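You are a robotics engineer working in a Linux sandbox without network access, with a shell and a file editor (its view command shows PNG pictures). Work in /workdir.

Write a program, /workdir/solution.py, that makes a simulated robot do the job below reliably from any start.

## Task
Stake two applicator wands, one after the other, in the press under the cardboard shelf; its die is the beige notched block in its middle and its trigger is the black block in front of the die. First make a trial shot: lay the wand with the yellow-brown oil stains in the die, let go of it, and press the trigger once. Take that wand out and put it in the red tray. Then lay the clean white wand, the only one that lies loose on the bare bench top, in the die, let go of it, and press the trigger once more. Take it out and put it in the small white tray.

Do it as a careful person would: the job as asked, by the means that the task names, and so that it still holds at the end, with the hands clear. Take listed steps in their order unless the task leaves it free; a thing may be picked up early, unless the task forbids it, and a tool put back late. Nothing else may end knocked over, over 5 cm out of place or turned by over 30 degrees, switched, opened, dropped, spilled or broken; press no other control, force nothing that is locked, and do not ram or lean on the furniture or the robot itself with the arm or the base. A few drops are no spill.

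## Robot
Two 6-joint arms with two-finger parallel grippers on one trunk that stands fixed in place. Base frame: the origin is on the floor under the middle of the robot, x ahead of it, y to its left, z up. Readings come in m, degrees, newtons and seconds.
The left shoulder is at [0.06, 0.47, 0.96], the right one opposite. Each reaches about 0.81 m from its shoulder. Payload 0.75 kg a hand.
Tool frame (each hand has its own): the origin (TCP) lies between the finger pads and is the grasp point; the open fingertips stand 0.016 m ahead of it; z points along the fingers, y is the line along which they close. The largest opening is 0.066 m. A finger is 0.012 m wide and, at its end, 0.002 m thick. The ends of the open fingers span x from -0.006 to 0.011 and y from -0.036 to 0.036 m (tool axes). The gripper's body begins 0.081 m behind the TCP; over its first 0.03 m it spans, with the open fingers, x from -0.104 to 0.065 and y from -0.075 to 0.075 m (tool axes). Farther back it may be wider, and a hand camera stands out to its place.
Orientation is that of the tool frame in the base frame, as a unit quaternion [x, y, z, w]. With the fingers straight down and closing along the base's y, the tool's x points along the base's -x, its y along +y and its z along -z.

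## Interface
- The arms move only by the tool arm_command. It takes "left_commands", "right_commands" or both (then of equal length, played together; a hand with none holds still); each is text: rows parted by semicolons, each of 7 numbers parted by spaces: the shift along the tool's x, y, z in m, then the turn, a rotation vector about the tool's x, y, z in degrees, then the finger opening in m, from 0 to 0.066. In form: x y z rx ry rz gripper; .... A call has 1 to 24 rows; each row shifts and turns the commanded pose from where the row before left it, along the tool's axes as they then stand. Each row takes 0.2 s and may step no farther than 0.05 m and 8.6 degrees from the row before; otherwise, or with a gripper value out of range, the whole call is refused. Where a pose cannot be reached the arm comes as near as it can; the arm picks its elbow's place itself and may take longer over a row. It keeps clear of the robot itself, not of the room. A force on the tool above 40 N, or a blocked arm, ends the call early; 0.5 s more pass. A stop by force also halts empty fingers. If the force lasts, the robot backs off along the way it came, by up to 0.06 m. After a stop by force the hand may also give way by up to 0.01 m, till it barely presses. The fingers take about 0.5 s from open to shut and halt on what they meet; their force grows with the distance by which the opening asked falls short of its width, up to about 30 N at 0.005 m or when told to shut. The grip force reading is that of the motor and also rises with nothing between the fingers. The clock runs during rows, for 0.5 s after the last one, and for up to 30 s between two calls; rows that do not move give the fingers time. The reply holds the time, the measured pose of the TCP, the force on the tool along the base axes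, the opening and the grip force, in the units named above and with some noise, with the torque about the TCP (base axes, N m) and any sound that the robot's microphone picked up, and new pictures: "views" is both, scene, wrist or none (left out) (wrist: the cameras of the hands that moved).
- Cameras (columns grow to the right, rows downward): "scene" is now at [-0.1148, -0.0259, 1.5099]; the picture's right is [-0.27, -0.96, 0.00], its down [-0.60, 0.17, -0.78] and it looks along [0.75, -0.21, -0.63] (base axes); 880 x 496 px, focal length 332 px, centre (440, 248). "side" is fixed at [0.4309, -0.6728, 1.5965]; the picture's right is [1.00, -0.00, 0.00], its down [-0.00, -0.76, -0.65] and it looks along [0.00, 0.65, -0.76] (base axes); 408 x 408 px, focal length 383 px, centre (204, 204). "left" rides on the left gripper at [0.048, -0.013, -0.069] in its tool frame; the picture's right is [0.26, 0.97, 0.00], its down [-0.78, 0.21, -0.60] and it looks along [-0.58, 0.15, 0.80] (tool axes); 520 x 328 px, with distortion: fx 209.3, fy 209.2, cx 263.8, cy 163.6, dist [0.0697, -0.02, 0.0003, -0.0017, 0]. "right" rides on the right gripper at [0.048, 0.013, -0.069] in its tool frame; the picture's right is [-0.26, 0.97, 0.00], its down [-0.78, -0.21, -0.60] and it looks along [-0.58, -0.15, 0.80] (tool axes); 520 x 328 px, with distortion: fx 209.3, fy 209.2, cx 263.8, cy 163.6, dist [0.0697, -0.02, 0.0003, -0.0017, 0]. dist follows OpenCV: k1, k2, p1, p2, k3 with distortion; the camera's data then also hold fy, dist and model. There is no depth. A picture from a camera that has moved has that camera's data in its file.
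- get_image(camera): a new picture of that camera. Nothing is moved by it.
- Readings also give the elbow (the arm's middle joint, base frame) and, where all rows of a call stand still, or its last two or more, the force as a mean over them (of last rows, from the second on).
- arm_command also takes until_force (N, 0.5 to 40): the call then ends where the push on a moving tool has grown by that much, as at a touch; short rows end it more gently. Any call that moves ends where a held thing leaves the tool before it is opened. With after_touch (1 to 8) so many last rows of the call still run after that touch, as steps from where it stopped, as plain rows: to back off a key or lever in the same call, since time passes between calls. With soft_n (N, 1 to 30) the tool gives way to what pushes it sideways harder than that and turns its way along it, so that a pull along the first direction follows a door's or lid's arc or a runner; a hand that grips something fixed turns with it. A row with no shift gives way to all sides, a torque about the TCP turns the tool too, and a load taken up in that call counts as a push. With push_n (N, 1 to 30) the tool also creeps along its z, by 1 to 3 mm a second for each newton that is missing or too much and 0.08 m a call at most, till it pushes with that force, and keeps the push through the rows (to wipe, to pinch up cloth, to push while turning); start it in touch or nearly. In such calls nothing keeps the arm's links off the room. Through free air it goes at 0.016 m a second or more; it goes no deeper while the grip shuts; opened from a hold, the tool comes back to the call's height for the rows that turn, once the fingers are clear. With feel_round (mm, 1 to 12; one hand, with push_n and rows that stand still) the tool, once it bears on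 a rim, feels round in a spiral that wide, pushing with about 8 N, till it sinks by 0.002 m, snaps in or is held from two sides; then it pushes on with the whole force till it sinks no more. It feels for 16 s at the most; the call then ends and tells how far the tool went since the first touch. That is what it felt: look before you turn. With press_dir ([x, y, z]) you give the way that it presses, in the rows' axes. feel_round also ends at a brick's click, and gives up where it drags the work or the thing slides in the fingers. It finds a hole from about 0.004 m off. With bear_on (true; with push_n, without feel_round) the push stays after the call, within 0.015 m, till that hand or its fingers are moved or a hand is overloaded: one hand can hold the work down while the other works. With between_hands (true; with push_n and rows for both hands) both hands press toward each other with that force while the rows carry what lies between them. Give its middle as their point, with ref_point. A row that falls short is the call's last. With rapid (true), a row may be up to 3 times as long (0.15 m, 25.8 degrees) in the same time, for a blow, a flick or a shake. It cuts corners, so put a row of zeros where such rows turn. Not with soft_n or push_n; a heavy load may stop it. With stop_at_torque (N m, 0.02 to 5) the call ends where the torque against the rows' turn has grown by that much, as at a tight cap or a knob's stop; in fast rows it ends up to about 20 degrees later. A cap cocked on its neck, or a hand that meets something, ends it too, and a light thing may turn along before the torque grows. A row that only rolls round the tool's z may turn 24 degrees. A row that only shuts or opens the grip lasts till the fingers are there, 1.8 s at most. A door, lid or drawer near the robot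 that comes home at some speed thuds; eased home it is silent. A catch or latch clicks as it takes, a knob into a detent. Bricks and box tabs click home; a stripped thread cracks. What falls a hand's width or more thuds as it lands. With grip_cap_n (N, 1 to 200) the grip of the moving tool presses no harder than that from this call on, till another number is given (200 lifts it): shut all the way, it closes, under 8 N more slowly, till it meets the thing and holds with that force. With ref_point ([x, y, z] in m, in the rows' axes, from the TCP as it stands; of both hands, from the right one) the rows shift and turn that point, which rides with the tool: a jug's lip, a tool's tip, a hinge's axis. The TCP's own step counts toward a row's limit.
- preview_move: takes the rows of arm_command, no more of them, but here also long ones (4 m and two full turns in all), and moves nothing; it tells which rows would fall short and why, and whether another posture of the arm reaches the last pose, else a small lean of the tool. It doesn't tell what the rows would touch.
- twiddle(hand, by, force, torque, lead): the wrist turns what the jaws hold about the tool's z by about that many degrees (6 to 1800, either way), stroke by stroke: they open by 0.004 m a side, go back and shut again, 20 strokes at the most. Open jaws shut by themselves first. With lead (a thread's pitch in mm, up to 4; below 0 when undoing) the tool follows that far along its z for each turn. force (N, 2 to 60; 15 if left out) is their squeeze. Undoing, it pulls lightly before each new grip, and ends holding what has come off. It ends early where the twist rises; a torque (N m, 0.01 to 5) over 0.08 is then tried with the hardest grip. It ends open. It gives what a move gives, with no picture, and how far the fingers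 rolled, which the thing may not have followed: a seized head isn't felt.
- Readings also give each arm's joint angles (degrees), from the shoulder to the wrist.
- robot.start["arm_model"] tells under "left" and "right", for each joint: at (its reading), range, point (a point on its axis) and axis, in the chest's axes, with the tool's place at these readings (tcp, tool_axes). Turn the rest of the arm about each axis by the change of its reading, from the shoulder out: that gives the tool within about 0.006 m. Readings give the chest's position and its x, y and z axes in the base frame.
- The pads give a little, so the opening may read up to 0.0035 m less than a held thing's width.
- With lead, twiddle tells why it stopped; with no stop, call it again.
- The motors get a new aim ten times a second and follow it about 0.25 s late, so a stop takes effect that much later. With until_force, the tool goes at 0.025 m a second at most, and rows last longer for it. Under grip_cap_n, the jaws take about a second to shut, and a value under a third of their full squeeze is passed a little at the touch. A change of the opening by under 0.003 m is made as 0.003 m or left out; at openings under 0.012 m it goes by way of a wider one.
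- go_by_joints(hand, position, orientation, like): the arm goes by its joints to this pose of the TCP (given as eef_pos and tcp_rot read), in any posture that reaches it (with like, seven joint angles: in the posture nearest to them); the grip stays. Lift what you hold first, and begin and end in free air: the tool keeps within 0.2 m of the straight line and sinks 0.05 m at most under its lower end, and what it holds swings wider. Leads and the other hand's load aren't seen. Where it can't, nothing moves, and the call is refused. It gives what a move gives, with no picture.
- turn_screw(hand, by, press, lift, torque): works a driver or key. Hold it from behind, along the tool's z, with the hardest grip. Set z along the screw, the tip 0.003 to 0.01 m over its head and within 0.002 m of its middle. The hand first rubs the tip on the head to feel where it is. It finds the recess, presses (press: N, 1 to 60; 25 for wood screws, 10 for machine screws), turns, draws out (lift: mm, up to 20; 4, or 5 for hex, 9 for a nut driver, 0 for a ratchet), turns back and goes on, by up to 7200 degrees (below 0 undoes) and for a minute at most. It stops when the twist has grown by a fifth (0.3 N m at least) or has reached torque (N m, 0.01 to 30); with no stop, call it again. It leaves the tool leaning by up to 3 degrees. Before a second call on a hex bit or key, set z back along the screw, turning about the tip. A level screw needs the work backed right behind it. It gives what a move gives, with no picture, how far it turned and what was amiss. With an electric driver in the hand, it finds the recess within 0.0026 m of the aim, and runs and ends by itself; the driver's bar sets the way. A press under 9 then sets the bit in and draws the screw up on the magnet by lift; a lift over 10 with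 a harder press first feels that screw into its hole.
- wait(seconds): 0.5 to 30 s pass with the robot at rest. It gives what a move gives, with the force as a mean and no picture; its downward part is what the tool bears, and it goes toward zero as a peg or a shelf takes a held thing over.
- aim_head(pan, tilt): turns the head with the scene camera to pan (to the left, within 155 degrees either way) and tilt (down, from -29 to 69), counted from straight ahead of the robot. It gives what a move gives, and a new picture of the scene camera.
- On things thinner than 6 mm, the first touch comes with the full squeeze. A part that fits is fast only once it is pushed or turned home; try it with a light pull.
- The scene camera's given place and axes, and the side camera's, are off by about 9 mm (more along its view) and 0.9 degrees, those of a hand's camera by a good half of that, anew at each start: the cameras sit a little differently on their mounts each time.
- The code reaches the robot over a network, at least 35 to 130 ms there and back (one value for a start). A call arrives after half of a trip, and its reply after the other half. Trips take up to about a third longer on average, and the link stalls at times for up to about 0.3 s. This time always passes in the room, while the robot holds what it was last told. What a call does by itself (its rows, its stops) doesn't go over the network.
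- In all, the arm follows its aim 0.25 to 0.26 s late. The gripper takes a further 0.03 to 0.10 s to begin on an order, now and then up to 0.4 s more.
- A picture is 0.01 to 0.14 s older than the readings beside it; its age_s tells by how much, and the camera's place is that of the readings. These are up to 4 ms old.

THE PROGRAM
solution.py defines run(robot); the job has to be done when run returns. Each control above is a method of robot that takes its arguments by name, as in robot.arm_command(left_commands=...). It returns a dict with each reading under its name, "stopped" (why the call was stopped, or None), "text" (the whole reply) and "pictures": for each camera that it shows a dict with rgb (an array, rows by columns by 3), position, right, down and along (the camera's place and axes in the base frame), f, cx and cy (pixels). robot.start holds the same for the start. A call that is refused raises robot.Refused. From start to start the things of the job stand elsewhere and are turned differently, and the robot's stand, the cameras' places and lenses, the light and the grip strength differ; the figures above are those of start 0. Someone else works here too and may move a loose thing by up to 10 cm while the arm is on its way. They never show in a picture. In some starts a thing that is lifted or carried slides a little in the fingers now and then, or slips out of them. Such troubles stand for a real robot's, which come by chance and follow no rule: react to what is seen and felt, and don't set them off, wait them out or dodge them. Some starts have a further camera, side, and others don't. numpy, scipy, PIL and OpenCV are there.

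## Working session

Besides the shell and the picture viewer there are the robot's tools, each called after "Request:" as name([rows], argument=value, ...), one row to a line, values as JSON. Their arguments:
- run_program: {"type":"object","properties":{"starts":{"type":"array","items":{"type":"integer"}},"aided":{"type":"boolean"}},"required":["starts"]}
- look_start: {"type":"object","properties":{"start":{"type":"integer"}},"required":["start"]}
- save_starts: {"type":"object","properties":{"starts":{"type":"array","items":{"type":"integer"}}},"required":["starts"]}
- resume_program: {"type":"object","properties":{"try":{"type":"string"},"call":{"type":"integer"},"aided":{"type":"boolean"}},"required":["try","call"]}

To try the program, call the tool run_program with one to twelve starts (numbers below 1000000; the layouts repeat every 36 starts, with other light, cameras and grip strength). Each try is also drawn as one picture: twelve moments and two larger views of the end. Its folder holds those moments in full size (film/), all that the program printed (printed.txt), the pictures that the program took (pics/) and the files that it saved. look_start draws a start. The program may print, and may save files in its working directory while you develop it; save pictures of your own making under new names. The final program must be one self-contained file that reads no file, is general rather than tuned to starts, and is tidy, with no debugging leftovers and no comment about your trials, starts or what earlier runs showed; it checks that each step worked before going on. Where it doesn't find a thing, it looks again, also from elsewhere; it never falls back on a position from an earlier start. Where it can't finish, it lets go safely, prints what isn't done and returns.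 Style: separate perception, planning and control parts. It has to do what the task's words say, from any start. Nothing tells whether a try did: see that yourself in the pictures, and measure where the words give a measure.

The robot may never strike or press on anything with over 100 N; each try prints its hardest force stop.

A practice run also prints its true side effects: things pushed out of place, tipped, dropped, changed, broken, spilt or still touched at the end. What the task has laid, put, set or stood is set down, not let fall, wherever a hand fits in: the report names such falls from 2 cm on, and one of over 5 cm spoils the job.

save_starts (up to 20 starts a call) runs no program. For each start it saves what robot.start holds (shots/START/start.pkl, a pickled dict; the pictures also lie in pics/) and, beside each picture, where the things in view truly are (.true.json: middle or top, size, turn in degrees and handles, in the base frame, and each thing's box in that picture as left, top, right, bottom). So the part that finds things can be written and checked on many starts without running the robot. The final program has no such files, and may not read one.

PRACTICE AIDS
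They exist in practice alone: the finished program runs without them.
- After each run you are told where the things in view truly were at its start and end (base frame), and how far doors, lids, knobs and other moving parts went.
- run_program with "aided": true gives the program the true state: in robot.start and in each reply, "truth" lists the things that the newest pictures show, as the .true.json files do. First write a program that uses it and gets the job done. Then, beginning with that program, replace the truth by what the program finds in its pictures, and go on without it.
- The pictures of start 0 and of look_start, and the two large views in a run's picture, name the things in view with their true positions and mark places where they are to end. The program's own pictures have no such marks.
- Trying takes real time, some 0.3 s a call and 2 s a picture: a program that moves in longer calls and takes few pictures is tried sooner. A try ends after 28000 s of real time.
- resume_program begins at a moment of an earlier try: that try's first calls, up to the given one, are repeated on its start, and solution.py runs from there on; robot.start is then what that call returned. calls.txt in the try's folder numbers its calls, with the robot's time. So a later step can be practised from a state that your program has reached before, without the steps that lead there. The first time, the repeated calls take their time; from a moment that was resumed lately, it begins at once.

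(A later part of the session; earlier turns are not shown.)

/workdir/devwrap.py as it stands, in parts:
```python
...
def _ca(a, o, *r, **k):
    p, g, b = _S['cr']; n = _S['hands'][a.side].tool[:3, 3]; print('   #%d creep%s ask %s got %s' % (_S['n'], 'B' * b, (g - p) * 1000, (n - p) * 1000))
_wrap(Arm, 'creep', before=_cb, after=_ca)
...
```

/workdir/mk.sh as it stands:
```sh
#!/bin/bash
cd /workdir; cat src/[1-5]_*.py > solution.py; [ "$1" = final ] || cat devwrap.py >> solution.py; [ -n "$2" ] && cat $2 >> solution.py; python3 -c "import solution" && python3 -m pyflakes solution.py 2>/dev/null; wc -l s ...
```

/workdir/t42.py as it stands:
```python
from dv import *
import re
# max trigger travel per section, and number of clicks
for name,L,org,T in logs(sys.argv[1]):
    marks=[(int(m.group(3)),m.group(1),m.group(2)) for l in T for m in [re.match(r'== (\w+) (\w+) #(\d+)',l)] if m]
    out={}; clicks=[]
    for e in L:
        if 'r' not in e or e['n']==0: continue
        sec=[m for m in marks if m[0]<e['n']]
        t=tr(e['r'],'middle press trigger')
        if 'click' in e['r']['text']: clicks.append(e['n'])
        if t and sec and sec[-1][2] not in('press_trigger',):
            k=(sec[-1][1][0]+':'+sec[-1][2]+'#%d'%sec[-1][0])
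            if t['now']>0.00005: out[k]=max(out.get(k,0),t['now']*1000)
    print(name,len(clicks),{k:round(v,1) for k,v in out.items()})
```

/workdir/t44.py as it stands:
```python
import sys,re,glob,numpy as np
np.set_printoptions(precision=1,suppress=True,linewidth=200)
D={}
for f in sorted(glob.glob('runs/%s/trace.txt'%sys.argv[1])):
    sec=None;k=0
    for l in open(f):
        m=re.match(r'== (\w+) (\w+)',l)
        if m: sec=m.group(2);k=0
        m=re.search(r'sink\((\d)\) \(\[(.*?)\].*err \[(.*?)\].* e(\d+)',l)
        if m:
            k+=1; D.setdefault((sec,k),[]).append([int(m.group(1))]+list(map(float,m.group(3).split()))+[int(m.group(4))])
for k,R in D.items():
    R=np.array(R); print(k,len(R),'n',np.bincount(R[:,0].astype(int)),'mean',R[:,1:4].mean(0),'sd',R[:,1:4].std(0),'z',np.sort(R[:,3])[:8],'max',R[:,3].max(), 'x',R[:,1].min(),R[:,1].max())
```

Request:
run_program(starts=[40,47,67,2002,10010,9009], aided=true)

```text
start 40: the program ran to its end; ended at 56 s after 22 calls; force stops 0; side effects: none; picture: runs/022_start40/film.png
truly, at the start (base frame, m): oil-stained wand middle [0.465, -0.247, 0.759], turned 0.0 degrees; middle press die top [0.485, 0.057, 0.787], turned -90.0 degrees; middle press trigger middle [0.474, 0.045, 0.785], slid to -0.0 (shut 0.0, open 0.003); reject tray middle [0.584, -0.36, 0.767], turned -56.0 degrees; applicator wand middle [0.494, 0.366, 0.759], turned -71.0 degrees; weighing tray middle [0.622, 0.421, 0.76], turned 180.0 degrees; staking pin middle [0.511, 0.111, 0.796], slid to -0.0 (shut 0.0, open 0.006); staking pin middle [0.511, -0.022, 0.796], slid to -0.0 (shut 0.0, open 0.006); flocked tip middle [0.461, 0.355, 0.759], turned -71.0 degrees; wand stem middle [0.696,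 0.219, 0.905], turned 128.0 degrees; wand stem middle [0.708, 0.17, 0.905], turned 118.0 degrees; wand stem middle [0.696, 0.102, 0.905], turned 146.0 degrees; masking tape roll middle [0.604, 0.308, 0.803], turned -20.0 degrees; wand stem middle [0.694, 0.195, 0.905], turned -72.0 degrees; wide tape roll middle [0.603, 0.306, 0.772], turned -70.0 degrees; wand stem middle [0.721, 0.101, 0.905], turned 178.0 degrees
truly, at the end (base frame, m): oil-stained wand middle [0.465, -0.247, 0.759], turned 0.0 degrees; middle press die top [0.485, 0.057, 0.787], turned -90.0 degrees; middle press trigger middle [0.474, 0.045, 0.785], slid to -0.0 (shut 0.0, open 0.003); reject tray middle [0.584, -0.36, 0.767], turned -56.0 degrees; applicator wand middle [0.494, 0.366, 0.759], turned -71.0 degrees; weighing tray middle [0.622, 0.421, 0.76], turned 180.0 degrees; flocked tip middle [0.465, -0.282, 0.759], turned 0.0 degrees; middle press air lever middle [0.736, -0.268, 0.794], turned to 0.0 degrees (shut 90.0, open 0.0); staking pin middle [0.511, 0.111, 0.796], slid to -0.0 (shut 0.0, open 0.006); flocked tip middle [0.461, 0.355, 0.759], turned -71.0 degrees; square bottle cap middle [0.485, 0.477, 0.763], turned -42.0 degrees; finished wand middle [0.48, 0.002, 0.463], turned 121.0 degrees; finished wand middle [0.397, 0.015, 0.463], turned -111.0 degrees; finished wand middle [0.444, 0.002, 0.463], turned -39.0 degrees; finished wand middle [0.379, -0.008, 0.463], turned 57.0 degrees; wand stem middle [0.696, 0.102, 0.905], turned 146.0 degrees
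truly, parts that move: middle press trigger slides from 0 (shut) to 3 (open) mm: -0 at the start, -0 to -0 on the way, -0 at the end; staking pin slides from 0 (shut) to 6 (open) mm: -0 at the start, -0 to -0 on the way, -0 at the end; fan head turns from 0 (shut) to 45 (open) degrees: -0 at the start, -0 to -0 on the way, -0 at the end; fan rotor turns from 0 (shut) to 360 (open) degrees: 0 at the start, 0 to 0 on the way, 0 at the end; middle press air lever turns from 90 (shut) to 0 (open) degrees: 0 at the start, 0 to 0 on the way, 0 at the end
ol)), way_out(tool), tolerance)
    ~~~~~~~~~^^^^^^^^^^^^^^^^^^^^^^^^^^^^^^^^^^^^^^^^^^^^^^^^^^^^^^^^^^^^^^^
  File "solution.py", line 1536, in g
    out = f(self, *a, **k)
  File "solution.py", line | calls 22 cpu 14

start 47: the program ran to its end; ended at 57 s after 22 calls; force stops 0; side effects: none; picture: runs/022_start47/film.png
truly, at the start (base frame, m): oil-stained wand middle [0.515, -0.397, 0.759], turned 0.0 degrees; middle press die top [0.535, -0.093, 0.787], turned -90.0 degrees; middle press trigger middle [0.524, -0.105, 0.785], slid to -0.0 (shut 0.0, open 0.003); reject tray middle [0.612, -0.439, 0.767], turned 84.0 degrees; applicator wand middle [0.545, 0.216, 0.759], turned -71.0 degrees; weighing tray middle [0.65, 0.285, 0.76], turned 0.0 degrees; staking pin middle [0.561, -0.172, 0.796], slid to -0.0 (shut 0.0, open 0.006); flocked tip middle [0.511, 0.205, 0.759], turned -71.0 degrees; masking tape roll middle [0.654, 0.158, 0.803], turned -20.0 degrees; square bottle cap middle [0.535, 0.327, 0.763], turned -42.0 degrees; wide tape roll middle [0.653, 0.156, 0.772], turned -70.0 degrees; wand stem middle [0.746, 0.069, 0.905], turned 128.0 degrees; wand stem middle [0.746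, -0.048, 0.905], turned 146.0 degrees; wand stem middle [0.758, 0.019, 0.905], turned 118.0 degrees; wand stem middle [0.744, 0.045, 0.905], turned -72.0 degrees; wand stem middle [0.771, -0.049, 0.905], turned 178.0 degrees
truly, at the end (base frame, m): oil-stained wand middle [0.515, -0.397, 0.759], turned 0.0 degrees; middle press die top [0.535, -0.093, 0.787], turned -90.0 degrees; middle press trigger middle [0.524, -0.105, 0.785], slid to -0.0 (shut 0.0, open 0.003); reject tray middle [0.612, -0.439, 0.767], turned 84.0 degrees; applicator wand middle [0.545, 0.216, 0.759], turned -71.0 degrees; weighing tray middle [0.65, 0.285, 0.76], turned 0.0 degrees; flocked tip middle [0.515, -0.432, 0.759], turned 0.0 degrees; middle press air lever middle [0.786, -0.418, 0.794], turned to 0.0 degrees (shut 90.0, open 0.0); fan head middle [0.592, 0.522, 0.878], turned to -0.0 degrees (shut 0.0, open 45.0); fan rotor middle [0.592, 0.528, 0.88], turned to 0.0 degrees (shut 0.0, open 360.0); finished wand middle [0.53, -0.148, 0.463], turned 121.0 degrees; finished wand middle [0.447, -0.135, 0.463], turned -111.0 degrees; finished wand middle [0.494, -0.148, 0.463], turned -39.0 degrees; wand stem middle [0.746, -0.048, 0.905], turned 146.0 degrees; square bottle cap middle [0.535, 0.327, 0.763], turned -42.0 degrees; finished wand middle [0.429, -0.158, 0.463], turned 57.0 degrees
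truly, parts that move: middle press trigger slides from 0 (shut) to 3 (open) mm: -0 at the start, -0 to -0 on the way, -0 at the end; staking pin slides from 0 (shut) to 6 (open) mm: -0 at the start, -0 to -0 on the way, -0 at the end; fan head turns from 0 (shut) to 45 (open) degrees: -0 at the start, -0 to -0 on the way, -0 at the end; fan rotor turns from 0 (shut) to 360 (open) degrees: 0 at the start, 0 to 0 on the way, 0 at the end; middle press air lever turns from 90 (shut) to 0 (open) degrees: 0 at the start, 0 to 0 on the way, 0 at the end
ol)), way_out(tool), tolerance)
    ~~~~~~~~~^^^^^^^^^^^^^^^^^^^^^^^^^^^^^^^^^^^^^^^^^^^^^^^^^^^^^^^^^^^^^^^
  File "solution.py", line 1536, in g
    out = f(self, *a, **k)
  File "solution.py", line | calls 22 cpu 12

start 67: the program ran to its end; ended at 59 s after 22 calls; force stops 0; side effects: none; picture: runs/022_start67/film.png
truly, at the start (base frame, m): oil-stained wand middle [0.515, -0.397, 0.759], turned 0.0 degrees; middle press die top [0.535, -0.093, 0.787], turned -90.0 degrees; middle press trigger middle [0.524, -0.105, 0.785], slid to -0.0 (shut 0.0, open 0.003); reject tray middle [0.644, -0.401, 0.767], turned 146.0 degrees; applicator wand middle [0.545, 0.216, 0.759], turned -71.0 degrees; weighing tray middle [0.65, 0.285, 0.76], turned 0.0 degrees; staking pin middle [0.561, -0.039, 0.796], slid to -0.0 (shut 0.0, open 0.006); staking pin middle [0.561, -0.172, 0.796], slid to -0.0 (shut 0.0, open 0.006); flocked tip middle [0.511, 0.205, 0.759], turned -71.0 degrees; masking tape roll middle [0.654, 0.158, 0.803], turned -20.0 degrees; wide tape roll middle [0.653, 0.156, 0.772], turned -70.0 degrees; square bottle cap middle [0.535, 0.327, 0.763], turned -42.0 degrees;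 wand stem middle [0.746, 0.069, 0.905], turned 128.0 degrees; wand stem middle [0.758, 0.019, 0.905], turned 118.0 degrees; wand stem middle [0.746, -0.048, 0.905], turned 146.0 degrees; wand stem middle [0.744, 0.045, 0.905], turned -72.0 degrees
truly, at the end (base frame, m): oil-stained wand middle [0.515, -0.397, 0.759], turned 0.0 degrees; middle press die top [0.535, -0.093, 0.787], turned -90.0 degrees; middle press trigger middle [0.524, -0.105, 0.785], slid to -0.0 (shut 0.0, open 0.003); reject tray middle [0.644, -0.401, 0.767], turned 146.0 degrees; applicator wand middle [0.545, 0.216, 0.759], turned -71.0 degrees; weighing tray middle [0.65, 0.285, 0.76], turned 0.0 degrees; flocked tip middle [0.515, -0.432, 0.759], turned 0.0 degrees; middle press air lever middle [0.786, -0.418, 0.794], turned to 0.0 degrees (shut 90.0, open 0.0); staking pin middle [0.561, -0.039, 0.796], slid to -0.0 (shut 0.0, open 0.006); fan head middle [0.592, 0.522, 0.878], turned to -0.0 degrees (shut 0.0, open 45.0); fan rotor middle [0.592, 0.528, 0.88], turned to 0.0 degrees (shut 0.0, open 360.0); finished wand middle [0.53, -0.148, 0.463], turned 121.0 degrees; finished wand middle [0.447, -0.135, 0.463], turned -111.0 degrees; finished wand middle [0.494, -0.148, 0.463], turned -39.0 degrees; wand stem middle [0.746, -0.048, 0.905], turned 146.0 degrees; finished wand middle [0.429, -0.158, 0.463], turned 57.0 degrees
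truly, parts that move: middle press trigger slides from 0 (shut) to 3 (open) mm: -0 at the start, -0 to -0 on the way, -0 at the end; staking pin slides from 0 (shut) to 6 (open) mm: -0 at the start, -0 to -0 on the way, -0 at the end; fan head turns from 0 (shut) to 45 (open) degrees: -0 at the start, -0 to -0 on the way, -0 at the end; fan rotor turns from 0 (shut) to 360 (open) degrees: 0 at the start, 0 to 0 on the way, 0 at the end; middle press air lever turns from 90 (shut) to 0 (open) degrees: 0 at the start, 0 to 0 on the way, 0 at the end
ol)), way_out(tool), tolerance)
    ~~~~~~~~~^^^^^^^^^^^^^^^^^^^^^^^^^^^^^^^^^^^^^^^^^^^^^^^^^^^^^^^^^^^^^^^
  File "solution.py", line 1536, in g
    out = f(self, *a, **k)
  File "solution.py", line | calls 22 cpu 13

start 2002: the program ran to its end; ended at 56 s after 22 calls; force stops 0; side effects: none; picture: runs/022_start2002/film.png
truly, at the start (base frame, m): oil-stained wand middle [0.515, -0.347, 0.759], turned 0.0 degrees; middle press die top [0.535, -0.043, 0.787], turned -90.0 degrees; middle press trigger middle [0.524, -0.055, 0.785], slid to -0.0 (shut 0.0, open 0.003); reject tray middle [0.609, -0.352, 0.767], turned -77.0 degrees; applicator wand middle [0.545, 0.266, 0.759], turned -71.0 degrees; weighing tray middle [0.65, 0.335, 0.76], turned 0.0 degrees; flocked tip middle [0.511, 0.255, 0.759], turned -71.0 degrees; masking tape roll middle [0.654, 0.208, 0.803], turned -20.0 degrees; square bottle cap middle [0.535, 0.377, 0.763], turned -42.0 degrees; staking pin middle [0.561, -0.122, 0.796], slid to -0.0 (shut 0.0, open 0.006); wide tape roll middle [0.653, 0.206, 0.772], turned -70.0 degrees; wand stem middle [0.746, 0.119, 0.905], turned 128.0 degrees; wand stem middle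 [0.758, 0.069, 0.905], turned 118.0 degrees; wand stem middle [0.744, 0.095, 0.905], turned -72.0 degrees; wand stem middle [0.746, 0.002, 0.905], turned 146.0 degrees
truly, at the end (base frame, m): oil-stained wand middle [0.515, -0.347, 0.759], turned 0.0 degrees; middle press die top [0.535, -0.043, 0.787], turned -90.0 degrees; middle press trigger middle [0.524, -0.055, 0.785], slid to -0.0 (shut 0.0, open 0.003); reject tray middle [0.609, -0.352, 0.767], turned -77.0 degrees; applicator wand middle [0.545, 0.266, 0.759], turned -71.0 degrees; weighing tray middle [0.65, 0.335, 0.76], turned 0.0 degrees; flocked tip middle [0.515, -0.382, 0.759], turned 0.0 degrees; finished wand middle [0.53, -0.098, 0.463], turned 121.0 degrees; square bottle cap middle [0.535, 0.377, 0.763], turned -42.0 degrees; finished wand middle [0.447, -0.085, 0.463], turned -111.0 degrees; fan head middle [0.592, 0.572, 0.878], turned to -0.0 degrees (shut 0.0, open 45.0); fan rotor middle [0.592, 0.578, 0.88], turned to 0.0 degrees (shut 0.0, open 360.0); finished wand middle [0.494, -0.098, 0.463], turned -39.0 degrees; wand stem middle [0.746, 0.002, 0.905], turned 146.0 degrees; finished wand middle [0.429, -0.108, 0.463], turned 57.0 degrees; finished wand middle [0.545, -0.079, 0.463], turned -63.0 degrees
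truly, parts that move: middle press trigger slides from 0 (shut) to 3 (open) mm: -0 at the start, -0 to -0 on the way, -0 at the end; staking pin slides from 0 (shut) to 6 (open) mm: -0 at the start, -0 to -0 on the way, -0 at the end; fan head turns from 0 (shut) to 45 (open) degrees: -0 at the start, -0 to -0 on the way, -0 at the end; fan rotor turns from 0 (shut) to 360 (open) degrees: 0 at the start, 0 to 0 on the way, 0 at the end; middle press air lever turns from 90 (shut) to 0 (open) degrees: 0 at the start, 0 to 0 on the way, 0 at the end
ol)), way_out(tool), tolerance)
    ~~~~~~~~~^^^^^^^^^^^^^^^^^^^^^^^^^^^^^^^^^^^^^^^^^^^^^^^^^^^^^^^^^^^^^^^
  File "solution.py", line 1536, in g
    out = f(self, *a, **k)
  File "solution.py", line | calls 22 cpu 13

start 10010: the program ran to its end; ended at 55 s after 22 calls; force stops 0; side effects: none; picture: runs/022_start10010/film.png
truly, at the start (base frame, m): oil-stained wand middle [0.515, -0.347, 0.759], turned 0.0 degrees; middle press die top [0.535, -0.043, 0.787], turned -90.0 degrees; middle press trigger middle [0.524, -0.055, 0.785], slid to -0.0 (shut 0.0, open 0.003); reject tray middle [0.647, -0.484, 0.767], turned 63.0 degrees; applicator wand middle [0.545, 0.266, 0.759], turned -71.0 degrees; weighing tray middle [0.65, 0.335, 0.76], turned 0.0 degrees; staking pin middle [0.561, 0.011, 0.796], slid to -0.0 (shut 0.0, open 0.006); flocked tip middle [0.511, 0.255, 0.759], turned -71.0 degrees; staking pin middle [0.561, -0.122, 0.796], slid to -0.0 (shut 0.0, open 0.006); masking tape roll middle [0.654, 0.208, 0.803], turned -20.0 degrees; wide tape roll middle [0.653, 0.206, 0.772], turned -70.0 degrees; square bottle cap middle [0.535, 0.377, 0.763], turned -42.0 degrees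; wand stem middle [0.746, 0.119, 0.905], turned 128.0 degrees; wand stem middle [0.758, 0.069, 0.905], turned 118.0 degrees; wand stem middle [0.746, 0.002, 0.905], turned 146.0 degrees; wand stem middle [0.744, 0.095, 0.905], turned -72.0 degrees
truly, at the end (base frame, m): oil-stained wand middle [0.515, -0.347, 0.759], turned 0.0 degrees; middle press die top [0.535, -0.043, 0.787], turned -90.0 degrees; middle press trigger middle [0.524, -0.055, 0.785], slid to -0.0 (shut 0.0, open 0.003); reject tray middle [0.647, -0.484, 0.767], turned 63.0 degrees; applicator wand middle [0.545, 0.266, 0.759], turned -71.0 degrees; weighing tray middle [0.65, 0.335, 0.76], turned 0.0 degrees; flocked tip middle [0.515, -0.382, 0.759], turned 0.0 degrees; middle press air lever middle [0.786, -0.368, 0.794], turned to 0.0 degrees (shut 90.0, open 0.0); staking pin middle [0.561, 0.011, 0.796], slid to -0.0 (shut 0.0, open 0.006); finished wand middle [0.53, -0.098, 0.463], turned 121.0 degrees; finished wand middle [0.447, -0.085, 0.463], turned -111.0 degrees; fan head middle [0.592, 0.572, 0.878], turned to -0.0 degrees (shut 0.0, open 45.0); square bottle cap middle [0.535, 0.377, 0.763], turned -42.0 degrees; fan rotor middle [0.592, 0.578, 0.88], turned to 0.0 degrees (shut 0.0, open 360.0); finished wand middle [0.494, -0.098, 0.463], turned -39.0 degrees; wand stem middle [0.746, 0.002, 0.905], turned 146.0 degrees
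truly, parts that move: middle press trigger slides from 0 (shut) to 3 (open) mm: -0 at the start, -0 to -0 on the way, -0 at the end; staking pin slides from 0 (shut) to 6 (open) mm: -0 at the start, -0 to -0 on the way, -0 at the end; fan head turns from 0 (shut) to 45 (open) degrees: -0 at the start, -0 to -0 on the way, -0 at the end; fan rotor turns from 0 (shut) to 360 (open) degrees: 0 at the start, 0 to 0 on the way, 0 at the end; middle press air lever turns from 90 (shut) to 0 (open) degrees: 0 at the start, 0 to 0 on the way, 0 at the end
ol)), way_out(tool), tolerance)
    ~~~~~~~~~^^^^^^^^^^^^^^^^^^^^^^^^^^^^^^^^^^^^^^^^^^^^^^^^^^^^^^^^^^^^^^^
  File "solution.py", line 1536, in g
    out = f(self, *a, **k)
  File "solution.py", line | calls 22 cpu 12

start 9009: the program ran to its end; ended at 55 s after 22 calls; force stops 0; side effects: none; picture: runs/022_start9009/film.png
truly, at the start (base frame, m): oil-stained wand middle [0.465, -0.347, 0.759], turned 0.0 degrees; middle press die top [0.485, -0.043, 0.787], turned -90.0 degrees; middle press trigger middle [0.474, -0.055, 0.785], slid to -0.0 (shut 0.0, open 0.003); reject tray middle [0.581, -0.401, 0.767], turned -31.0 degrees; applicator wand middle [0.495, 0.266, 0.759], turned -71.0 degrees; weighing tray middle [0.6, 0.335, 0.76], turned 0.0 degrees; flocked tip middle [0.461, 0.255, 0.759], turned -71.0 degrees; staking pin middle [0.511, -0.122, 0.796], slid to -0.0 (shut 0.0, open 0.006); masking tape roll middle [0.604, 0.208, 0.803], turned -20.0 degrees; wide tape roll middle [0.603, 0.206, 0.772], turned -70.0 degrees; wand stem middle [0.696, 0.119, 0.905], turned 128.0 degrees; square bottle cap middle [0.485, 0.377, 0.763], turned -42.0 degrees; wand stem middle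 [0.708, 0.069, 0.905], turned 118.0 degrees; wand stem middle [0.694, 0.095, 0.905], turned -72.0 degrees; wand stem middle [0.696, 0.002, 0.905], turned 146.0 degrees; wand stem middle [0.752, 0.047, 0.905], turned 86.0 degrees
truly, at the end (base frame, m): oil-stained wand middle [0.465, -0.347, 0.759], turned 0.0 degrees; middle press die top [0.485, -0.043, 0.787], turned -90.0 degrees; middle press trigger middle [0.474, -0.055, 0.785], slid to -0.0 (shut 0.0, open 0.003); reject tray middle [0.581, -0.401, 0.767], turned -31.0 degrees; applicator wand middle [0.495, 0.266, 0.759], turned -71.0 degrees; weighing tray middle [0.6, 0.335, 0.76], turned 0.0 degrees; flocked tip middle [0.465, -0.382, 0.759], turned 0.0 degrees; middle press air lever middle [0.736, -0.368, 0.794], turned to 0.0 degrees (shut 90.0, open 0.0); fan head middle [0.542, 0.572, 0.878], turned to -0.0 degrees (shut 0.0, open 45.0); fan rotor middle [0.542, 0.578, 0.88], turned to 0.0 degrees (shut 0.0, open 360.0); square bottle cap middle [0.485, 0.377, 0.763], turned -42.0 degrees; finished wand middle [0.48, -0.098, 0.463], turned 121.0 degrees; flocked tip middle [0.461, 0.255, 0.759], turned -71.0 degrees; finished wand middle [0.397, -0.085, 0.463], turned -111.0 degrees; finished wand middle [0.444, -0.098, 0.463], turned -39.0 degrees; wand stem middle [0.696, 0.002, 0.905], turned 146.0 degrees
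truly, parts that move: middle press trigger slides from 0 (shut) to 3 (open) mm: -0 at the start, -0 to -0 on the way, -0 at the end; staking pin slides from 0 (shut) to 6 (open) mm: -0 at the start, -0 to -0 on the way, -0 at the end; fan head turns from 0 (shut) to 45 (open) degrees: -0 at the start, -0 to -0 on the way, -0 at the end; fan rotor turns from 0 (shut) to 360 (open) degrees: 0 at the start, 0 to 0 on the way, 0 at the end; middle press air lever turns from 90 (shut) to 0 (open) degrees: 0 at the start, 0 to 0 on the way, 0 at the end
ol)), way_out(tool), tolerance)
    ~~~~~~~~~^^^^^^^^^^^^^^^^^^^^^^^^^^^^^^^^^^^^^^^^^^^^^^^^^^^^^^^^^^^^^^^
  File "solution.py", line 1536, in g
    out = f(self, *a, **k)
  File "solution.py", line | calls 22 cpu 12
```

```bash
cd /workdir; tail -12 runs/022_start40/trace.txt | cut -c1-200; sed -i "s/'B' \* b,/'B' * int(b),/" devwrap.py; ./mk.sh
```

```text
  File "solution.py", line 1147, in sink
    self.arm.creep(self.estimator.joints(due), self.estimator.joints(aim), braced=height < MM)
    ~~~~~~~~~~~~~~^^^^^^^^^^^^^^^^^^^^^^^^^^^^^^^^^^^^^^^^^^^^^^^^^^^^^^^^^^^^^^^^^^^^^^^^^^^^
  File "solution.py", line 1537, in g
    if after: after(self, out, *a, **k)
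              ~~~~~^^^^^^^^^^^^^^^^^^^^
  File "solution.py", line 1577, in _ca
    p, g, b = _S['cr']; n = _S['hands'][a.side].tool[:3, 3]; print('   #%d creep%s ask %s got %s' % (_S['n'], 'B' * b, (g - p) * 1000, (n - p) * 1000))
                                                                                                              ~~~~^~~
TypeError: can't multiply sequence by non-int of type 'numpy.bool'

calls 22 cpu 14
1585 solution.py
```

Request:
run_program(starts=[40,47,67,2002,10010], aided=true)

```text
start 40: the program ran to its end; ended at 467 s after 249 calls; force stops 0; side effects: none; picture: runs/023_start40/film.png
truly, at the start (base frame, m): oil-stained wand middle [0.465, -0.247, 0.759], turned 0.0 degrees; middle press die top [0.485, 0.057, 0.787], turned -90.0 degrees; middle press trigger middle [0.474, 0.045, 0.785], slid to -0.0 (shut 0.0, open 0.003); reject tray middle [0.584, -0.36, 0.767], turned -56.0 degrees; applicator wand middle [0.494, 0.366, 0.759], turned -71.0 degrees; weighing tray middle [0.622, 0.421, 0.76], turned 180.0 degrees; staking pin middle [0.511, 0.111, 0.796], slid to -0.0 (shut 0.0, open 0.006); staking pin middle [0.511, -0.022, 0.796], slid to -0.0 (shut 0.0, open 0.006); flocked tip middle [0.461, 0.355, 0.759], turned -71.0 degrees; wand stem middle [0.696, 0.219, 0.905], turned 128.0 degrees; wand stem middle [0.708, 0.17, 0.905], turned 118.0 degrees; wand stem middle [0.696, 0.102, 0.905], turned 146.0 degrees; masking tape roll middle [0.604, 0.308, 0.803], turned -20.0 degrees; wand stem middle [0.694, 0.195, 0.905], turned -72.0 degrees; wide tape roll middle [0.603, 0.306, 0.772], turned -70.0 degrees; wand stem middle [0.721, 0.101, 0.905], turned 178.0 degrees
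truly, at the end (base frame, m): oil-stained wand middle [0.593, -0.357, 0.762], turned 83.0 degrees; middle press die top [0.485, 0.057, 0.787], turned -90.0 degrees; middle press trigger middle [0.474, 0.045, 0.785], slid to -0.0 (shut 0.0, open 0.003); reject tray middle [0.584, -0.36, 0.767], turned -56.0 degrees; applicator wand middle [0.599, 0.416, 0.763], turned 59.0 degrees; weighing tray middle [0.622, 0.421, 0.76], turned 180.0 degrees; square bottle cap middle [0.485, 0.477, 0.763], turned -42.0 degrees; masking tape roll middle [0.604, 0.308, 0.803], turned -20.0 degrees; wide tape roll middle [0.603, 0.306, 0.772], turned -70.0 degrees; staking pin middle [0.511, 0.111, 0.796], slid to -0.0 (shut 0.0, open 0.006); flocked tip middle [0.629, 0.398, 0.763], turned 59.0 degrees; wand stem middle [0.696, 0.219, 0.905], turned 128.0 degrees; fan head middle [0.542, 0.672, 0.878], turned to -0.0 degrees (shut 0.0, open 45.0); fan rotor middle [0.542, 0.678, 0.88], turned to 0.0 degrees (shut 0.0, open 360.0); wand stem middle [0.694, 0.195, 0.905], turned -72.0 degrees; tissue pack middle [0.617, 0.552, 0.767], turned -8.0 degrees
truly, parts that move: middle press trigger slides from 0 (shut) to 3 (open) mm: -0 at the start, -0 to 2.5 on the way, -0 at the end; staking pin slides from 0 (shut) to 6 (open) mm: -0 at the start, -0 to 4.9 on the way, -0 at the end; fan head turns from 0 (shut) to 45 (open) degrees: -0 at the start, -0 to -0 on the way, -0 at the end; fan rotor turns from 0 (shut) to 360 (open) degrees: 0 at the start, 0 to 0 on the way, 0 at the end; middle press air lever turns from 90 (shut) to 0 (open) degrees: 0 at the start, 0 to 0 on the way, 0 at the end; fan switch slides from 0 (shut) to 12 (open) mm: 0 at the start, 0 to 0 on the way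, 0 at the end
die#71 [ 2  0 46] t90 | die#73 [ 2  0 46] t90 | CLICK#83 | die#87 [ 1  0 46] t90 | tray#117 [ 108 -414   12] t97 | die#196 [ 2  1 46] t90 | die#199 [ 2  1 46] t90 | CLICK#211 | die#216 [ 2  1 46] t90 | tray#248 [114 359  13] t90 | both wands are staked and in their trays | calls 249 cpu 62

start 47: the program ran to its end; ended at 459 s after 247 calls; force stops 0; side effects: none; picture: runs/023_start47/film.png
truly, at the start (base frame, m): oil-stained wand middle [0.515, -0.397, 0.759], turned 0.0 degrees; middle press die top [0.535, -0.093, 0.787], turned -90.0 degrees; middle press trigger middle [0.524, -0.105, 0.785], slid to -0.0 (shut 0.0, open 0.003); reject tray middle [0.612, -0.439, 0.767], turned 84.0 degrees; applicator wand middle [0.545, 0.216, 0.759], turned -71.0 degrees; weighing tray middle [0.65, 0.285, 0.76], turned 0.0 degrees; staking pin middle [0.561, -0.172, 0.796], slid to -0.0 (shut 0.0, open 0.006); flocked tip middle [0.511, 0.205, 0.759], turned -71.0 degrees; masking tape roll middle [0.654, 0.158, 0.803], turned -20.0 degrees; square bottle cap middle [0.535, 0.327, 0.763], turned -42.0 degrees; wide tape roll middle [0.653, 0.156, 0.772], turned -70.0 degrees; wand stem middle [0.746, 0.069, 0.905], turned 128.0 degrees; wand stem middle [0.746, -0.048, 0.905], turned 146.0 degrees; wand stem middle [0.758, 0.019, 0.905], turned 118.0 degrees; wand stem middle [0.744, 0.045, 0.905], turned -72.0 degrees; wand stem middle [0.771, -0.049, 0.905], turned 178.0 degrees
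truly, at the end (base frame, m): oil-stained wand middle [0.607, -0.438, 0.763], turned -104.0 degrees; middle press die top [0.535, -0.093, 0.787], turned -90.0 degrees; middle press trigger middle [0.524, -0.105, 0.785], slid to -0.0 (shut 0.0, open 0.003); reject tray middle [0.612, -0.439, 0.767], turned 84.0 degrees; applicator wand middle [0.634, 0.292, 0.762], turned 108.0 degrees; weighing tray middle [0.65, 0.285, 0.76], turned 0.0 degrees; square bottle cap middle [0.535, 0.327, 0.763], turned -42.0 degrees; masking tape roll middle [0.654, 0.158, 0.803], turned -20.0 degrees; wide tape roll middle [0.653, 0.156, 0.772], turned -70.0 degrees; staking pin middle [0.561, -0.039, 0.796], slid to -0.0 (shut 0.0, open 0.006); flocked tip middle [0.669, 0.292, 0.758], turned 109.0 degrees; fan head middle [0.592, 0.522, 0.878], turned to -0.0 degrees (shut 0.0, open 45.0); wand stem middle [0.746, 0.069, 0.905], turned 128.0 degrees; tissue pack middle [0.667, 0.402, 0.767], turned -8.0 degrees; wand stem middle [0.744, 0.045, 0.905], turned -72.0 degrees; wand stem middle [0.758, 0.019, 0.905], turned 118.0 degrees
truly, parts that move: middle press trigger slides from 0 (shut) to 3 (open) mm: -0 at the start, -0 to 2.8 on the way, -0 at the end; staking pin slides from 0 (shut) to 6 (open) mm: -0 at the start, -0 to 4.9 on the way, -0 at the end; fan head turns from 0 (shut) to 45 (open) degrees: -0 at the start, -0 to -0 on the way, -0 at the end; fan rotor turns from 0 (shut) to 360 (open) degrees: 0 at the start, 0 to 0 on the way, 0 at the end; middle press air lever turns from 90 (shut) to 0 (open) degrees: 0 at the start, 0 to 0 on the way, 0 at the end; stapler arm turns from 0 (shut) to 9 (open) degrees: -0 at the start, -0 to -0 on the way, -0 at the end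; fan switch slides from 0 (shut) to 12 (open) mm: 0 at the start, 0 to 0 on the way, 0 at the end
die#76 [ 1  0 46] t90 | die#78 [ 1  0 46] t90 | CLICK#89 | die#93 [ 1  0 46] t90 | tray#120 [  72 -345   13] t90 | die#197 [ 2 -1 46] t90 | die#200 [ 2 -1 46] t90 | CLICK#215 | die#220 [ 1 -1 46] t90 | tray#246 [ 99 385  12] t96 | both wands are staked and in their trays | calls 247 cpu 59

start 67: the program ran to its end; ended at 497 s after 251 calls; force stops 0; side effects: none; picture: runs/023_start67/film.png
truly, at the start (base frame, m): oil-stained wand middle [0.515, -0.397, 0.759], turned 0.0 degrees; middle press die top [0.535, -0.093, 0.787], turned -90.0 degrees; middle press trigger middle [0.524, -0.105, 0.785], slid to -0.0 (shut 0.0, open 0.003); reject tray middle [0.644, -0.401, 0.767], turned 146.0 degrees; applicator wand middle [0.545, 0.216, 0.759], turned -71.0 degrees; weighing tray middle [0.65, 0.285, 0.76], turned 0.0 degrees; staking pin middle [0.561, -0.039, 0.796], slid to -0.0 (shut 0.0, open 0.006); staking pin middle [0.561, -0.172, 0.796], slid to -0.0 (shut 0.0, open 0.006); flocked tip middle [0.511, 0.205, 0.759], turned -71.0 degrees; masking tape roll middle [0.654, 0.158, 0.803], turned -20.0 degrees; wide tape roll middle [0.653, 0.156, 0.772], turned -70.0 degrees; square bottle cap middle [0.535, 0.327, 0.763], turned -42.0 degrees; wand stem middle [0.746, 0.069, 0.905], turned 128.0 degrees; wand stem middle [0.758, 0.019, 0.905], turned 118.0 degrees; wand stem middle [0.746, -0.048, 0.905], turned 146.0 degrees; wand stem middle [0.744, 0.045, 0.905], turned -72.0 degrees
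truly, at the end (base frame, m): oil-stained wand middle [0.658, -0.416, 0.762], turned -171.0 degrees; middle press die top [0.535, -0.093, 0.787], turned -90.0 degrees; middle press trigger middle [0.524, -0.105, 0.785], slid to -0.0 (shut 0.0, open 0.003); reject tray middle [0.644, -0.401, 0.767], turned 146.0 degrees; applicator wand middle [0.631, 0.291, 0.763], turned -90.0 degrees; weighing tray middle [0.65, 0.285, 0.76], turned 0.0 degrees; square bottle cap middle [0.535, 0.327, 0.763], turned -42.0 degrees; masking tape roll middle [0.654, 0.158, 0.803], turned -20.0 degrees; wide tape roll middle [0.653, 0.156, 0.772], turned -70.0 degrees; staking pin middle [0.561, -0.039, 0.796], slid to -0.0 (shut 0.0, open 0.006); flocked tip middle [0.666, 0.291, 0.763], turned -92.0 degrees; wand stem middle [0.746, 0.069, 0.905], turned 128.0 degrees; fan head middle [0.592, 0.522, 0.878], turned to -0.0 degrees (shut 0.0, open 45.0); fan rotor middle [0.592, 0.528, 0.88], turned to 0.0 degrees (shut 0.0, open 360.0); tissue pack middle [0.667, 0.402, 0.767], turned -8.0 degrees; wand stem middle [0.744, 0.045, 0.905], turned -72.0 degrees
truly, parts that move: middle press trigger slides from 0 (shut) to 3 (open) mm: -0 at the start, -0 to 3 on the way, -0 at the end; staking pin slides from 0 (shut) to 6 (open) mm: -0 at the start, -0 to 4.9 on the way, -0 at the end; fan head turns from 0 (shut) to 45 (open) degrees: -0 at the start, -0 to -0 on the way, -0 at the end; fan rotor turns from 0 (shut) to 360 (open) degrees: 0 at the start, 0 to 0 on the way, 0 at the end; middle press air lever turns from 90 (shut) to 0 (open) degrees: 0 at the start, 0 to 0 on the way, 0 at the end; fan switch slides from 0 (shut) to 12 (open) mm: 0 at the start, 0 to 0 on the way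, 0 at the end
die#79 [ 0  1 46] t90 | die#81 [ 0  1 46] t90 | CLICK#92 | die#96 [ 0  1 46] t90 | tray#127 [ 123 -323   12] t96 | die#203 [ 2  0 46] t90 | die#206 [ 2  0 46] t90 | CLICK#219 | die#224 [ 2 -1 46] t90 | tray#250 [ 96 384  13] t90 | both wands are staked and in their trays | calls 251 cpu 69

start 2002: the program ran to its end; ended at 476 s after 253 calls; force stops 0; side effects: none; picture: runs/023_start2002/film.png
truly, at the start (base frame, m): oil-stained wand middle [0.515, -0.347, 0.759], turned 0.0 degrees; middle press die top [0.535, -0.043, 0.787], turned -90.0 degrees; middle press trigger middle [0.524, -0.055, 0.785], slid to -0.0 (shut 0.0, open 0.003); reject tray middle [0.609, -0.352, 0.767], turned -77.0 degrees; applicator wand middle [0.545, 0.266, 0.759], turned -71.0 degrees; weighing tray middle [0.65, 0.335, 0.76], turned 0.0 degrees; flocked tip middle [0.511, 0.255, 0.759], turned -71.0 degrees; masking tape roll middle [0.654, 0.208, 0.803], turned -20.0 degrees; square bottle cap middle [0.535, 0.377, 0.763], turned -42.0 degrees; staking pin middle [0.561, -0.122, 0.796], slid to -0.0 (shut 0.0, open 0.006); wide tape roll middle [0.653, 0.206, 0.772], turned -70.0 degrees; wand stem middle [0.746, 0.119, 0.905], turned 128.0 degrees; wand stem middle [0.758, 0.069, 0.905], turned 118.0 degrees; wand stem middle [0.744, 0.095, 0.905], turned -72.0 degrees; wand stem middle [0.746, 0.002, 0.905], turned 146.0 degrees
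truly, at the end (base frame, m): oil-stained wand middle [0.609, -0.344, 0.762], turned -150.0 degrees; middle press die top [0.535, -0.043, 0.787], turned -90.0 degrees; middle press trigger middle [0.524, -0.055, 0.785], slid to -0.0 (shut 0.0, open 0.003); reject tray middle [0.611, -0.352, 0.767], turned -78.0 degrees; applicator wand middle [0.623, 0.346, 0.763], turned -90.0 degrees; weighing tray middle [0.652, 0.335, 0.76], turned 0.0 degrees; square bottle cap middle [0.535, 0.377, 0.763], turned -42.0 degrees; masking tape roll middle [0.654, 0.208, 0.803], turned -20.0 degrees; wide tape roll middle [0.653, 0.206, 0.772], turned -70.0 degrees; staking pin middle [0.561, 0.011, 0.796], slid to -0.0 (shut 0.0, open 0.006); flocked tip middle [0.658, 0.346, 0.763], turned -88.0 degrees; wand stem middle [0.746, 0.119, 0.905], turned 128.0 degrees; fan head middle [0.592, 0.572, 0.878], turned to -0.0 degrees (shut 0.0, open 45.0); fan rotor middle [0.592, 0.578, 0.88], turned to 0.0 degrees (shut 0.0, open 360.0); wand stem middle [0.744, 0.095, 0.905], turned -72.0 degrees; tissue pack middle [0.667, 0.452, 0.767], turned -8.0 degrees
truly, parts that move: middle press trigger slides from 0 (shut) to 3 (open) mm: -0 at the start, -0 to 2.1 on the way, -0 at the end; staking pin slides from 0 (shut) to 6 (open) mm: -0 at the start, -0 to 4.9 on the way, -0 at the end; fan head turns from 0 (shut) to 45 (open) degrees: -0 at the start, -0 to -0 on the way, -0 at the end; fan rotor turns from 0 (shut) to 360 (open) degrees: 0 at the start, 0 to 0 on the way, 0 at the end; middle press air lever turns from 90 (shut) to 0 (open) degrees: 0 at the start, 0 to 0 on the way, 0 at the end; fan switch slides from 0 (shut) to 12 (open) mm: 0 at the start, 0 to 0 on the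 way, 0 at the end
die#73 [ 2 -1 46] t90 | die#75 [ 2 -1 46] t90 | CLICK#89 | die#93 [ 1  0 46] t90 | tray#123 [  74 -301   12] t96 | die#202 [ 2  1 46] t90 | die#205 [ 2  1 46] t90 | CLICK#216 | die#221 [ 1 -1 46] t90 | tray#252 [ 88 389  13] t90 | both wands are staked and in their trays | calls 253 cpu 62

start 10010: the program ran to its end; ended at 473 s after 250 calls; force stops 0; side effects: none; picture: runs/023_start10010/film.png
truly, at the start (base frame, m): oil-stained wand middle [0.515, -0.347, 0.759], turned 0.0 degrees; middle press die top [0.535, -0.043, 0.787], turned -90.0 degrees; middle press trigger middle [0.524, -0.055, 0.785], slid to -0.0 (shut 0.0, open 0.003); reject tray middle [0.647, -0.484, 0.767], turned 63.0 degrees; applicator wand middle [0.545, 0.266, 0.759], turned -71.0 degrees; weighing tray middle [0.65, 0.335, 0.76], turned 0.0 degrees; staking pin middle [0.561, 0.011, 0.796], slid to -0.0 (shut 0.0, open 0.006); flocked tip middle [0.511, 0.255, 0.759], turned -71.0 degrees; staking pin middle [0.561, -0.122, 0.796], slid to -0.0 (shut 0.0, open 0.006); masking tape roll middle [0.654, 0.208, 0.803], turned -20.0 degrees; wide tape roll middle [0.653, 0.206, 0.772], turned -70.0 degrees; square bottle cap middle [0.535, 0.377, 0.763], turned -42.0 degrees; wand stem middle [0.746, 0.119, 0.905], turned 128.0 degrees; wand stem middle [0.758, 0.069, 0.905], turned 118.0 degrees; wand stem middle [0.746, 0.002, 0.905], turned 146.0 degrees; wand stem middle [0.744, 0.095, 0.905], turned -72.0 degrees
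truly, at the end (base frame, m): oil-stained wand middle [0.637, -0.482, 0.763], turned 82.0 degrees; middle press die top [0.535, -0.043, 0.787], turned -90.0 degrees; middle press trigger middle [0.524, -0.055, 0.785], slid to -0.0 (shut 0.0, open 0.003); reject tray middle [0.647, -0.484, 0.767], turned 63.0 degrees; applicator wand middle [0.628, 0.346, 0.762], turned -109.0 degrees; weighing tray middle [0.65, 0.335, 0.76], turned 0.0 degrees; square bottle cap middle [0.535, 0.377, 0.763], turned -42.0 degrees; masking tape roll middle [0.654, 0.208, 0.803], turned -20.0 degrees; wide tape roll middle [0.653, 0.206, 0.772], turned -70.0 degrees; staking pin middle [0.561, 0.011, 0.796], slid to -0.0 (shut 0.0, open 0.006); flocked tip middle [0.662, 0.345, 0.758], turned -110.0 degrees; fan head middle [0.592, 0.572, 0.878], turned to -0.0 degrees (shut 0.0, open 45.0); wand stem middle [0.746, 0.119, 0.905], turned 128.0 degrees; fan rotor middle [0.592, 0.578, 0.88], turned to 0.0 degrees (shut 0.0, open 360.0); tissue pack middle [0.667, 0.452, 0.767], turned -8.0 degrees; wand stem middle [0.744, 0.095, 0.905], turned -72.0 degrees
truly, parts that move: middle press trigger slides from 0 (shut) to 3 (open) mm: -0 at the start, -0 to 2.2 on the way, -0 at the end; staking pin slides from 0 (shut) to 6 (open) mm: -0 at the start, -0 to 4.9 on the way, -0 at the end; fan head turns from 0 (shut) to 45 (open) degrees: -0 at the start, -0 to -0 on the way, -0 at the end; fan rotor turns from 0 (shut) to 360 (open) degrees: 0 at the start, 0 to 0 on the way, 0 at the end; middle press air lever turns from 90 (shut) to 0 (open) degrees: 0 at the start, 0 to 0 on the way, 0 at the end; fan switch slides from 0 (shut) to 12 (open) mm: 0 at the start, 0 to 0 on the way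, 0 at the end
die#77 [ 1  0 46] t90 | die#79 [ 1  0 46] t90 | CLICK#90 | die#94 [ 0  1 46] t90 | tray#121 [ 102 -439   13] t90 | die#199 [ 1  1 46] t90 | die#202 [ 1  1 46] t90 | CLICK#214 | die#219 [ 1  0 46] t90 | tray#249 [ 93 389  12] t96 | both wands are staked and in their trays | calls 250 cpu 59
```

```bash
cd /workdir; ls runs | tail -8; python3 t42.py "023_*"; python3 t44.py "023_*"; awk '/left lay_in_die/{c=1} c{print} /left release/&&c{n++; if(n==1) k=NR} k&&NR>k+4{exit}' runs/023_start47/trace.txt | cut -c1-160
```

```text
022_start47
022_start67
022_start9009
023_start10010
023_start2002
023_start40
023_start47
023_start67
023_start10010 2 {'l:take_from_die#219': 0.3}
023_start2002 2 {'r:take_from_die#93': 0.1}
023_start40 2 {'l:take_from_die#216': 0.1}
023_start47 2 {'r:take_from_die#93': 0.1, 'l:take_from_die#220': 0.3}
023_start67 2 {}
('take_loose', 1) 20 n [ 0  0  8 12] mean [-0.4 -0.6  0.1] sd [0.6 0.6 0.5] z [-1.1 -0.6 -0.6 -0.5 -0.4 -0.2  0.1  0.1] max 1.0 x -1.2 0.8
('take_loose', 2) 20 n [ 0  2 12  3  1  2] mean [-0.3 -0.2 -0.2] sd [0.8 0.5 0.7] z [-1.5 -1.5 -1.1 -0.9 -0.6 -0.6 -0.5 -0.5] max 1.0 x -1.4 1.1
('put_down', 1) 10 n [0 0 8 2] mean [-0.5 -0.   0.2] sd [0.4 0.6 0.6] z [-0.8 -0.6 -0.4 -0.   0.3  0.3  0.4  0.8] max 1.0 x -1.2 0.2
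('lay_in_die', 1) 10 n [0 0 3 5 1 1] mean [ 0.3 -0.5 -0.1] sd [0.5 0.4 0.6] z [-1.  -1.  -0.8 -0.1 -0.   0.1  0.1  0.4] max 0.6 x -0.2 1.4
('lay_in_die', 2) 10 n [0 0 4 3 1 2] mean [ 0.  -0.1  0.1] sd [0.4 0.5 0.5] z [-1.1 -0.5 -0.1 -0.   0.1  0.1  0.2  0.3] max 0.9 x -0.5 0.9
('lay_in_die', 3) 10 n [9 1] mean [ 0.1 -0.2 -0.1] sd [0.5 0.4 0.5] z [-0.8 -0.8 -0.4 -0.1 -0.  -0.   0.2  0.2] max 0.8 x -0.7 0.9
('press_trigger', 1) 10 n [0 0 4 5 1] mean [-0.  -0.  -0.2] sd [0.6 0.8 1.1] z [-3.4 -0.4 -0.4 -0.2  0.   0.2  0.2  0.4] max 1.0 x -1.4 0.6
('take_from_die', 1) 10 n [0 0 7 2 0 1] mean [-0.6  0.4 -0.2] sd [0.7 0.6 0.9] z [-2.  -1.5 -0.6 -0.4 -0.1  0.3  0.4  0.6] max 0.7 x -1.5 0.5
('take_from_die', 2) 10 n [0 0 6 2 1 1] mean [-0.3 -0.  -0.4] sd [0.4 0.8 0.7] z [-1.7 -1.1 -0.7 -0.6 -0.4 -0.3 -0.3 -0.3] max 1.2 x -0.8 0.5
('find_tray', 1) 10 n [0 0 6 3 1] mean [-0.1  0.4 -0.4] sd [0.7 0.4 2.1] z [-6.5 -1.  -0.6 -0.   0.4  0.7  0.7  0.8] max 1.0 x -1.1 1.0
== left lay_in_die #181
   #182 travel(1) ([-32.9   4.6 107.8] y2 p35 r-30) err [ 2.2 -0.5  2.4] rot 0.3 e34
   #183 held q0.81 ([-24.9   2.2 105.4] h2.3 d2.4) true [ -8   0 101] err [-0.5  2.9  3.7] tilt 95 intool [ 2.1 -0.3  7.8]
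   #183 held q0.75 ([-23.5  -0.3 101.7] h0.1 d4.8) true [ -8   0 101] err [ 0.9 -0.3 -0.7] tilt 95 intool [ 0.6  0.1 12.2]
   #183 press q0.67 tool ([-30.5   4.4 111.3] y2 p35 r-30)
   #184 slide(1) ([-27.3   4.6  84.8] y2 p34 r-30) err [ 0.6 -0.1  0.8] rot 0.2 e32
   #185 held q0.86 ([-20.8   2.7  81.4] h-1.4 d7.5) true [-4  0 76] err [-0.4  2.3  3.2] tilt 95 intool [ 2.1 -0.2  7. ]
   #185 held q0.85 ([-19.   -0.2  77.2] h0.1 d5.0) true [-4  0 76] err [ 1.5 -0.2 -0.3] tilt 95 intool [ 0.6  0.2 12.1]
   #185 press q0.66 tool ([-26.6   4.4  85.7] y2 p34 r-30)
   #186 creep ask [ 1.5  0.3 -9.2] got [ 1.4 -0.6 -7.2]
   #187 creep ask [ 0.7  0.9 -4.4] got [ 0.9  0.2 -5. ]
   #187 sink(2) ([-24.2   4.7  72.8] y2 p34 r-30) err [-0.1 -0.7  0.6] rot 0.4 e31
   #188 held q0.88 ([-17.5   0.9  66.9] h2.8 d2.0) true [-1 -1 63] err [-0.   2.7  3.3] tilt 95 intool [ 1.7 -0.1  9.6]
   #188 held q0.83 ([-16.9  -0.6  64.6] h0.1 d5.3) true [-1 -1 63] err [0.5 0.4 0.1] tilt 95 intool [ 0.6  0.2 12.1]
   #188 press q0.61 tool ([-24.1   3.9  73.1] y2 p34 r-30)
   #189 creep ask [ 1.7  0.8 -7.5] got [ 1.9  1.  -8.4]
   #190 creep ask [ 0.5 -0.2 -1.9] got [ 1.3 -0.1 -0.8]
   #191 creep ask [-0.8 -0.1 -1.1] got [-1.   0.1 -2.2]
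   #191 sink(3) ([-21.8   4.7  62.8] y2 p34 r-30) err [-0.2  0.2 -1.1] rot 1.0 e29
   #192 held q0.69 ([-14.4   0.1  52.9] h-0.3 d6.1) true [ 1  1 51] err [ 1.  -1.   0.1] tilt 96 intool [ 0.4  0.3 12.6]
   #192 held q0.70 ([-14.4   0.3  53.3] h0.1 d5.6) true [ 1  1 51] err [ 1.  -0.6  0.6] tilt 96 intool [ 0.6  0.2 12.2]
   #192 press q0.57 tool ([-22.    4.7  62. ] y3 p34 r-29)
   #192 sink(0) ([-21.8   4.7  62.8] y2 p34 r-30) err [-0.3  0.  -0.8] rot 1.0 e29
   #193 creepB ask [0. 0. 0.] got [ 0.6 -0.9  2.5]
== left release #193
   #195 slide(1) ([-22.6  29.1 109.4] y3 p34 r-29) err [-0.3 -1.2 -8.1] rot 0.6 e40
   #197 press q0.71 tool ([-23.6  28.5 101.5] y3 p33 r-29)
   #197 lying q0.79 ([-14.1  -2.5  45.9] h2.5 d0.1) true [ 2 -1 46] err [ 0.4 -0.8 -0.1] tilt 90 intool [-28.7   0.6  57.6]
   #198 travel(1) ([-150.  300.  250.] y10 p20 r0) err [ 0.1 -0.1  1.3] rot 0.8 e89
== right press_trigger #198
```

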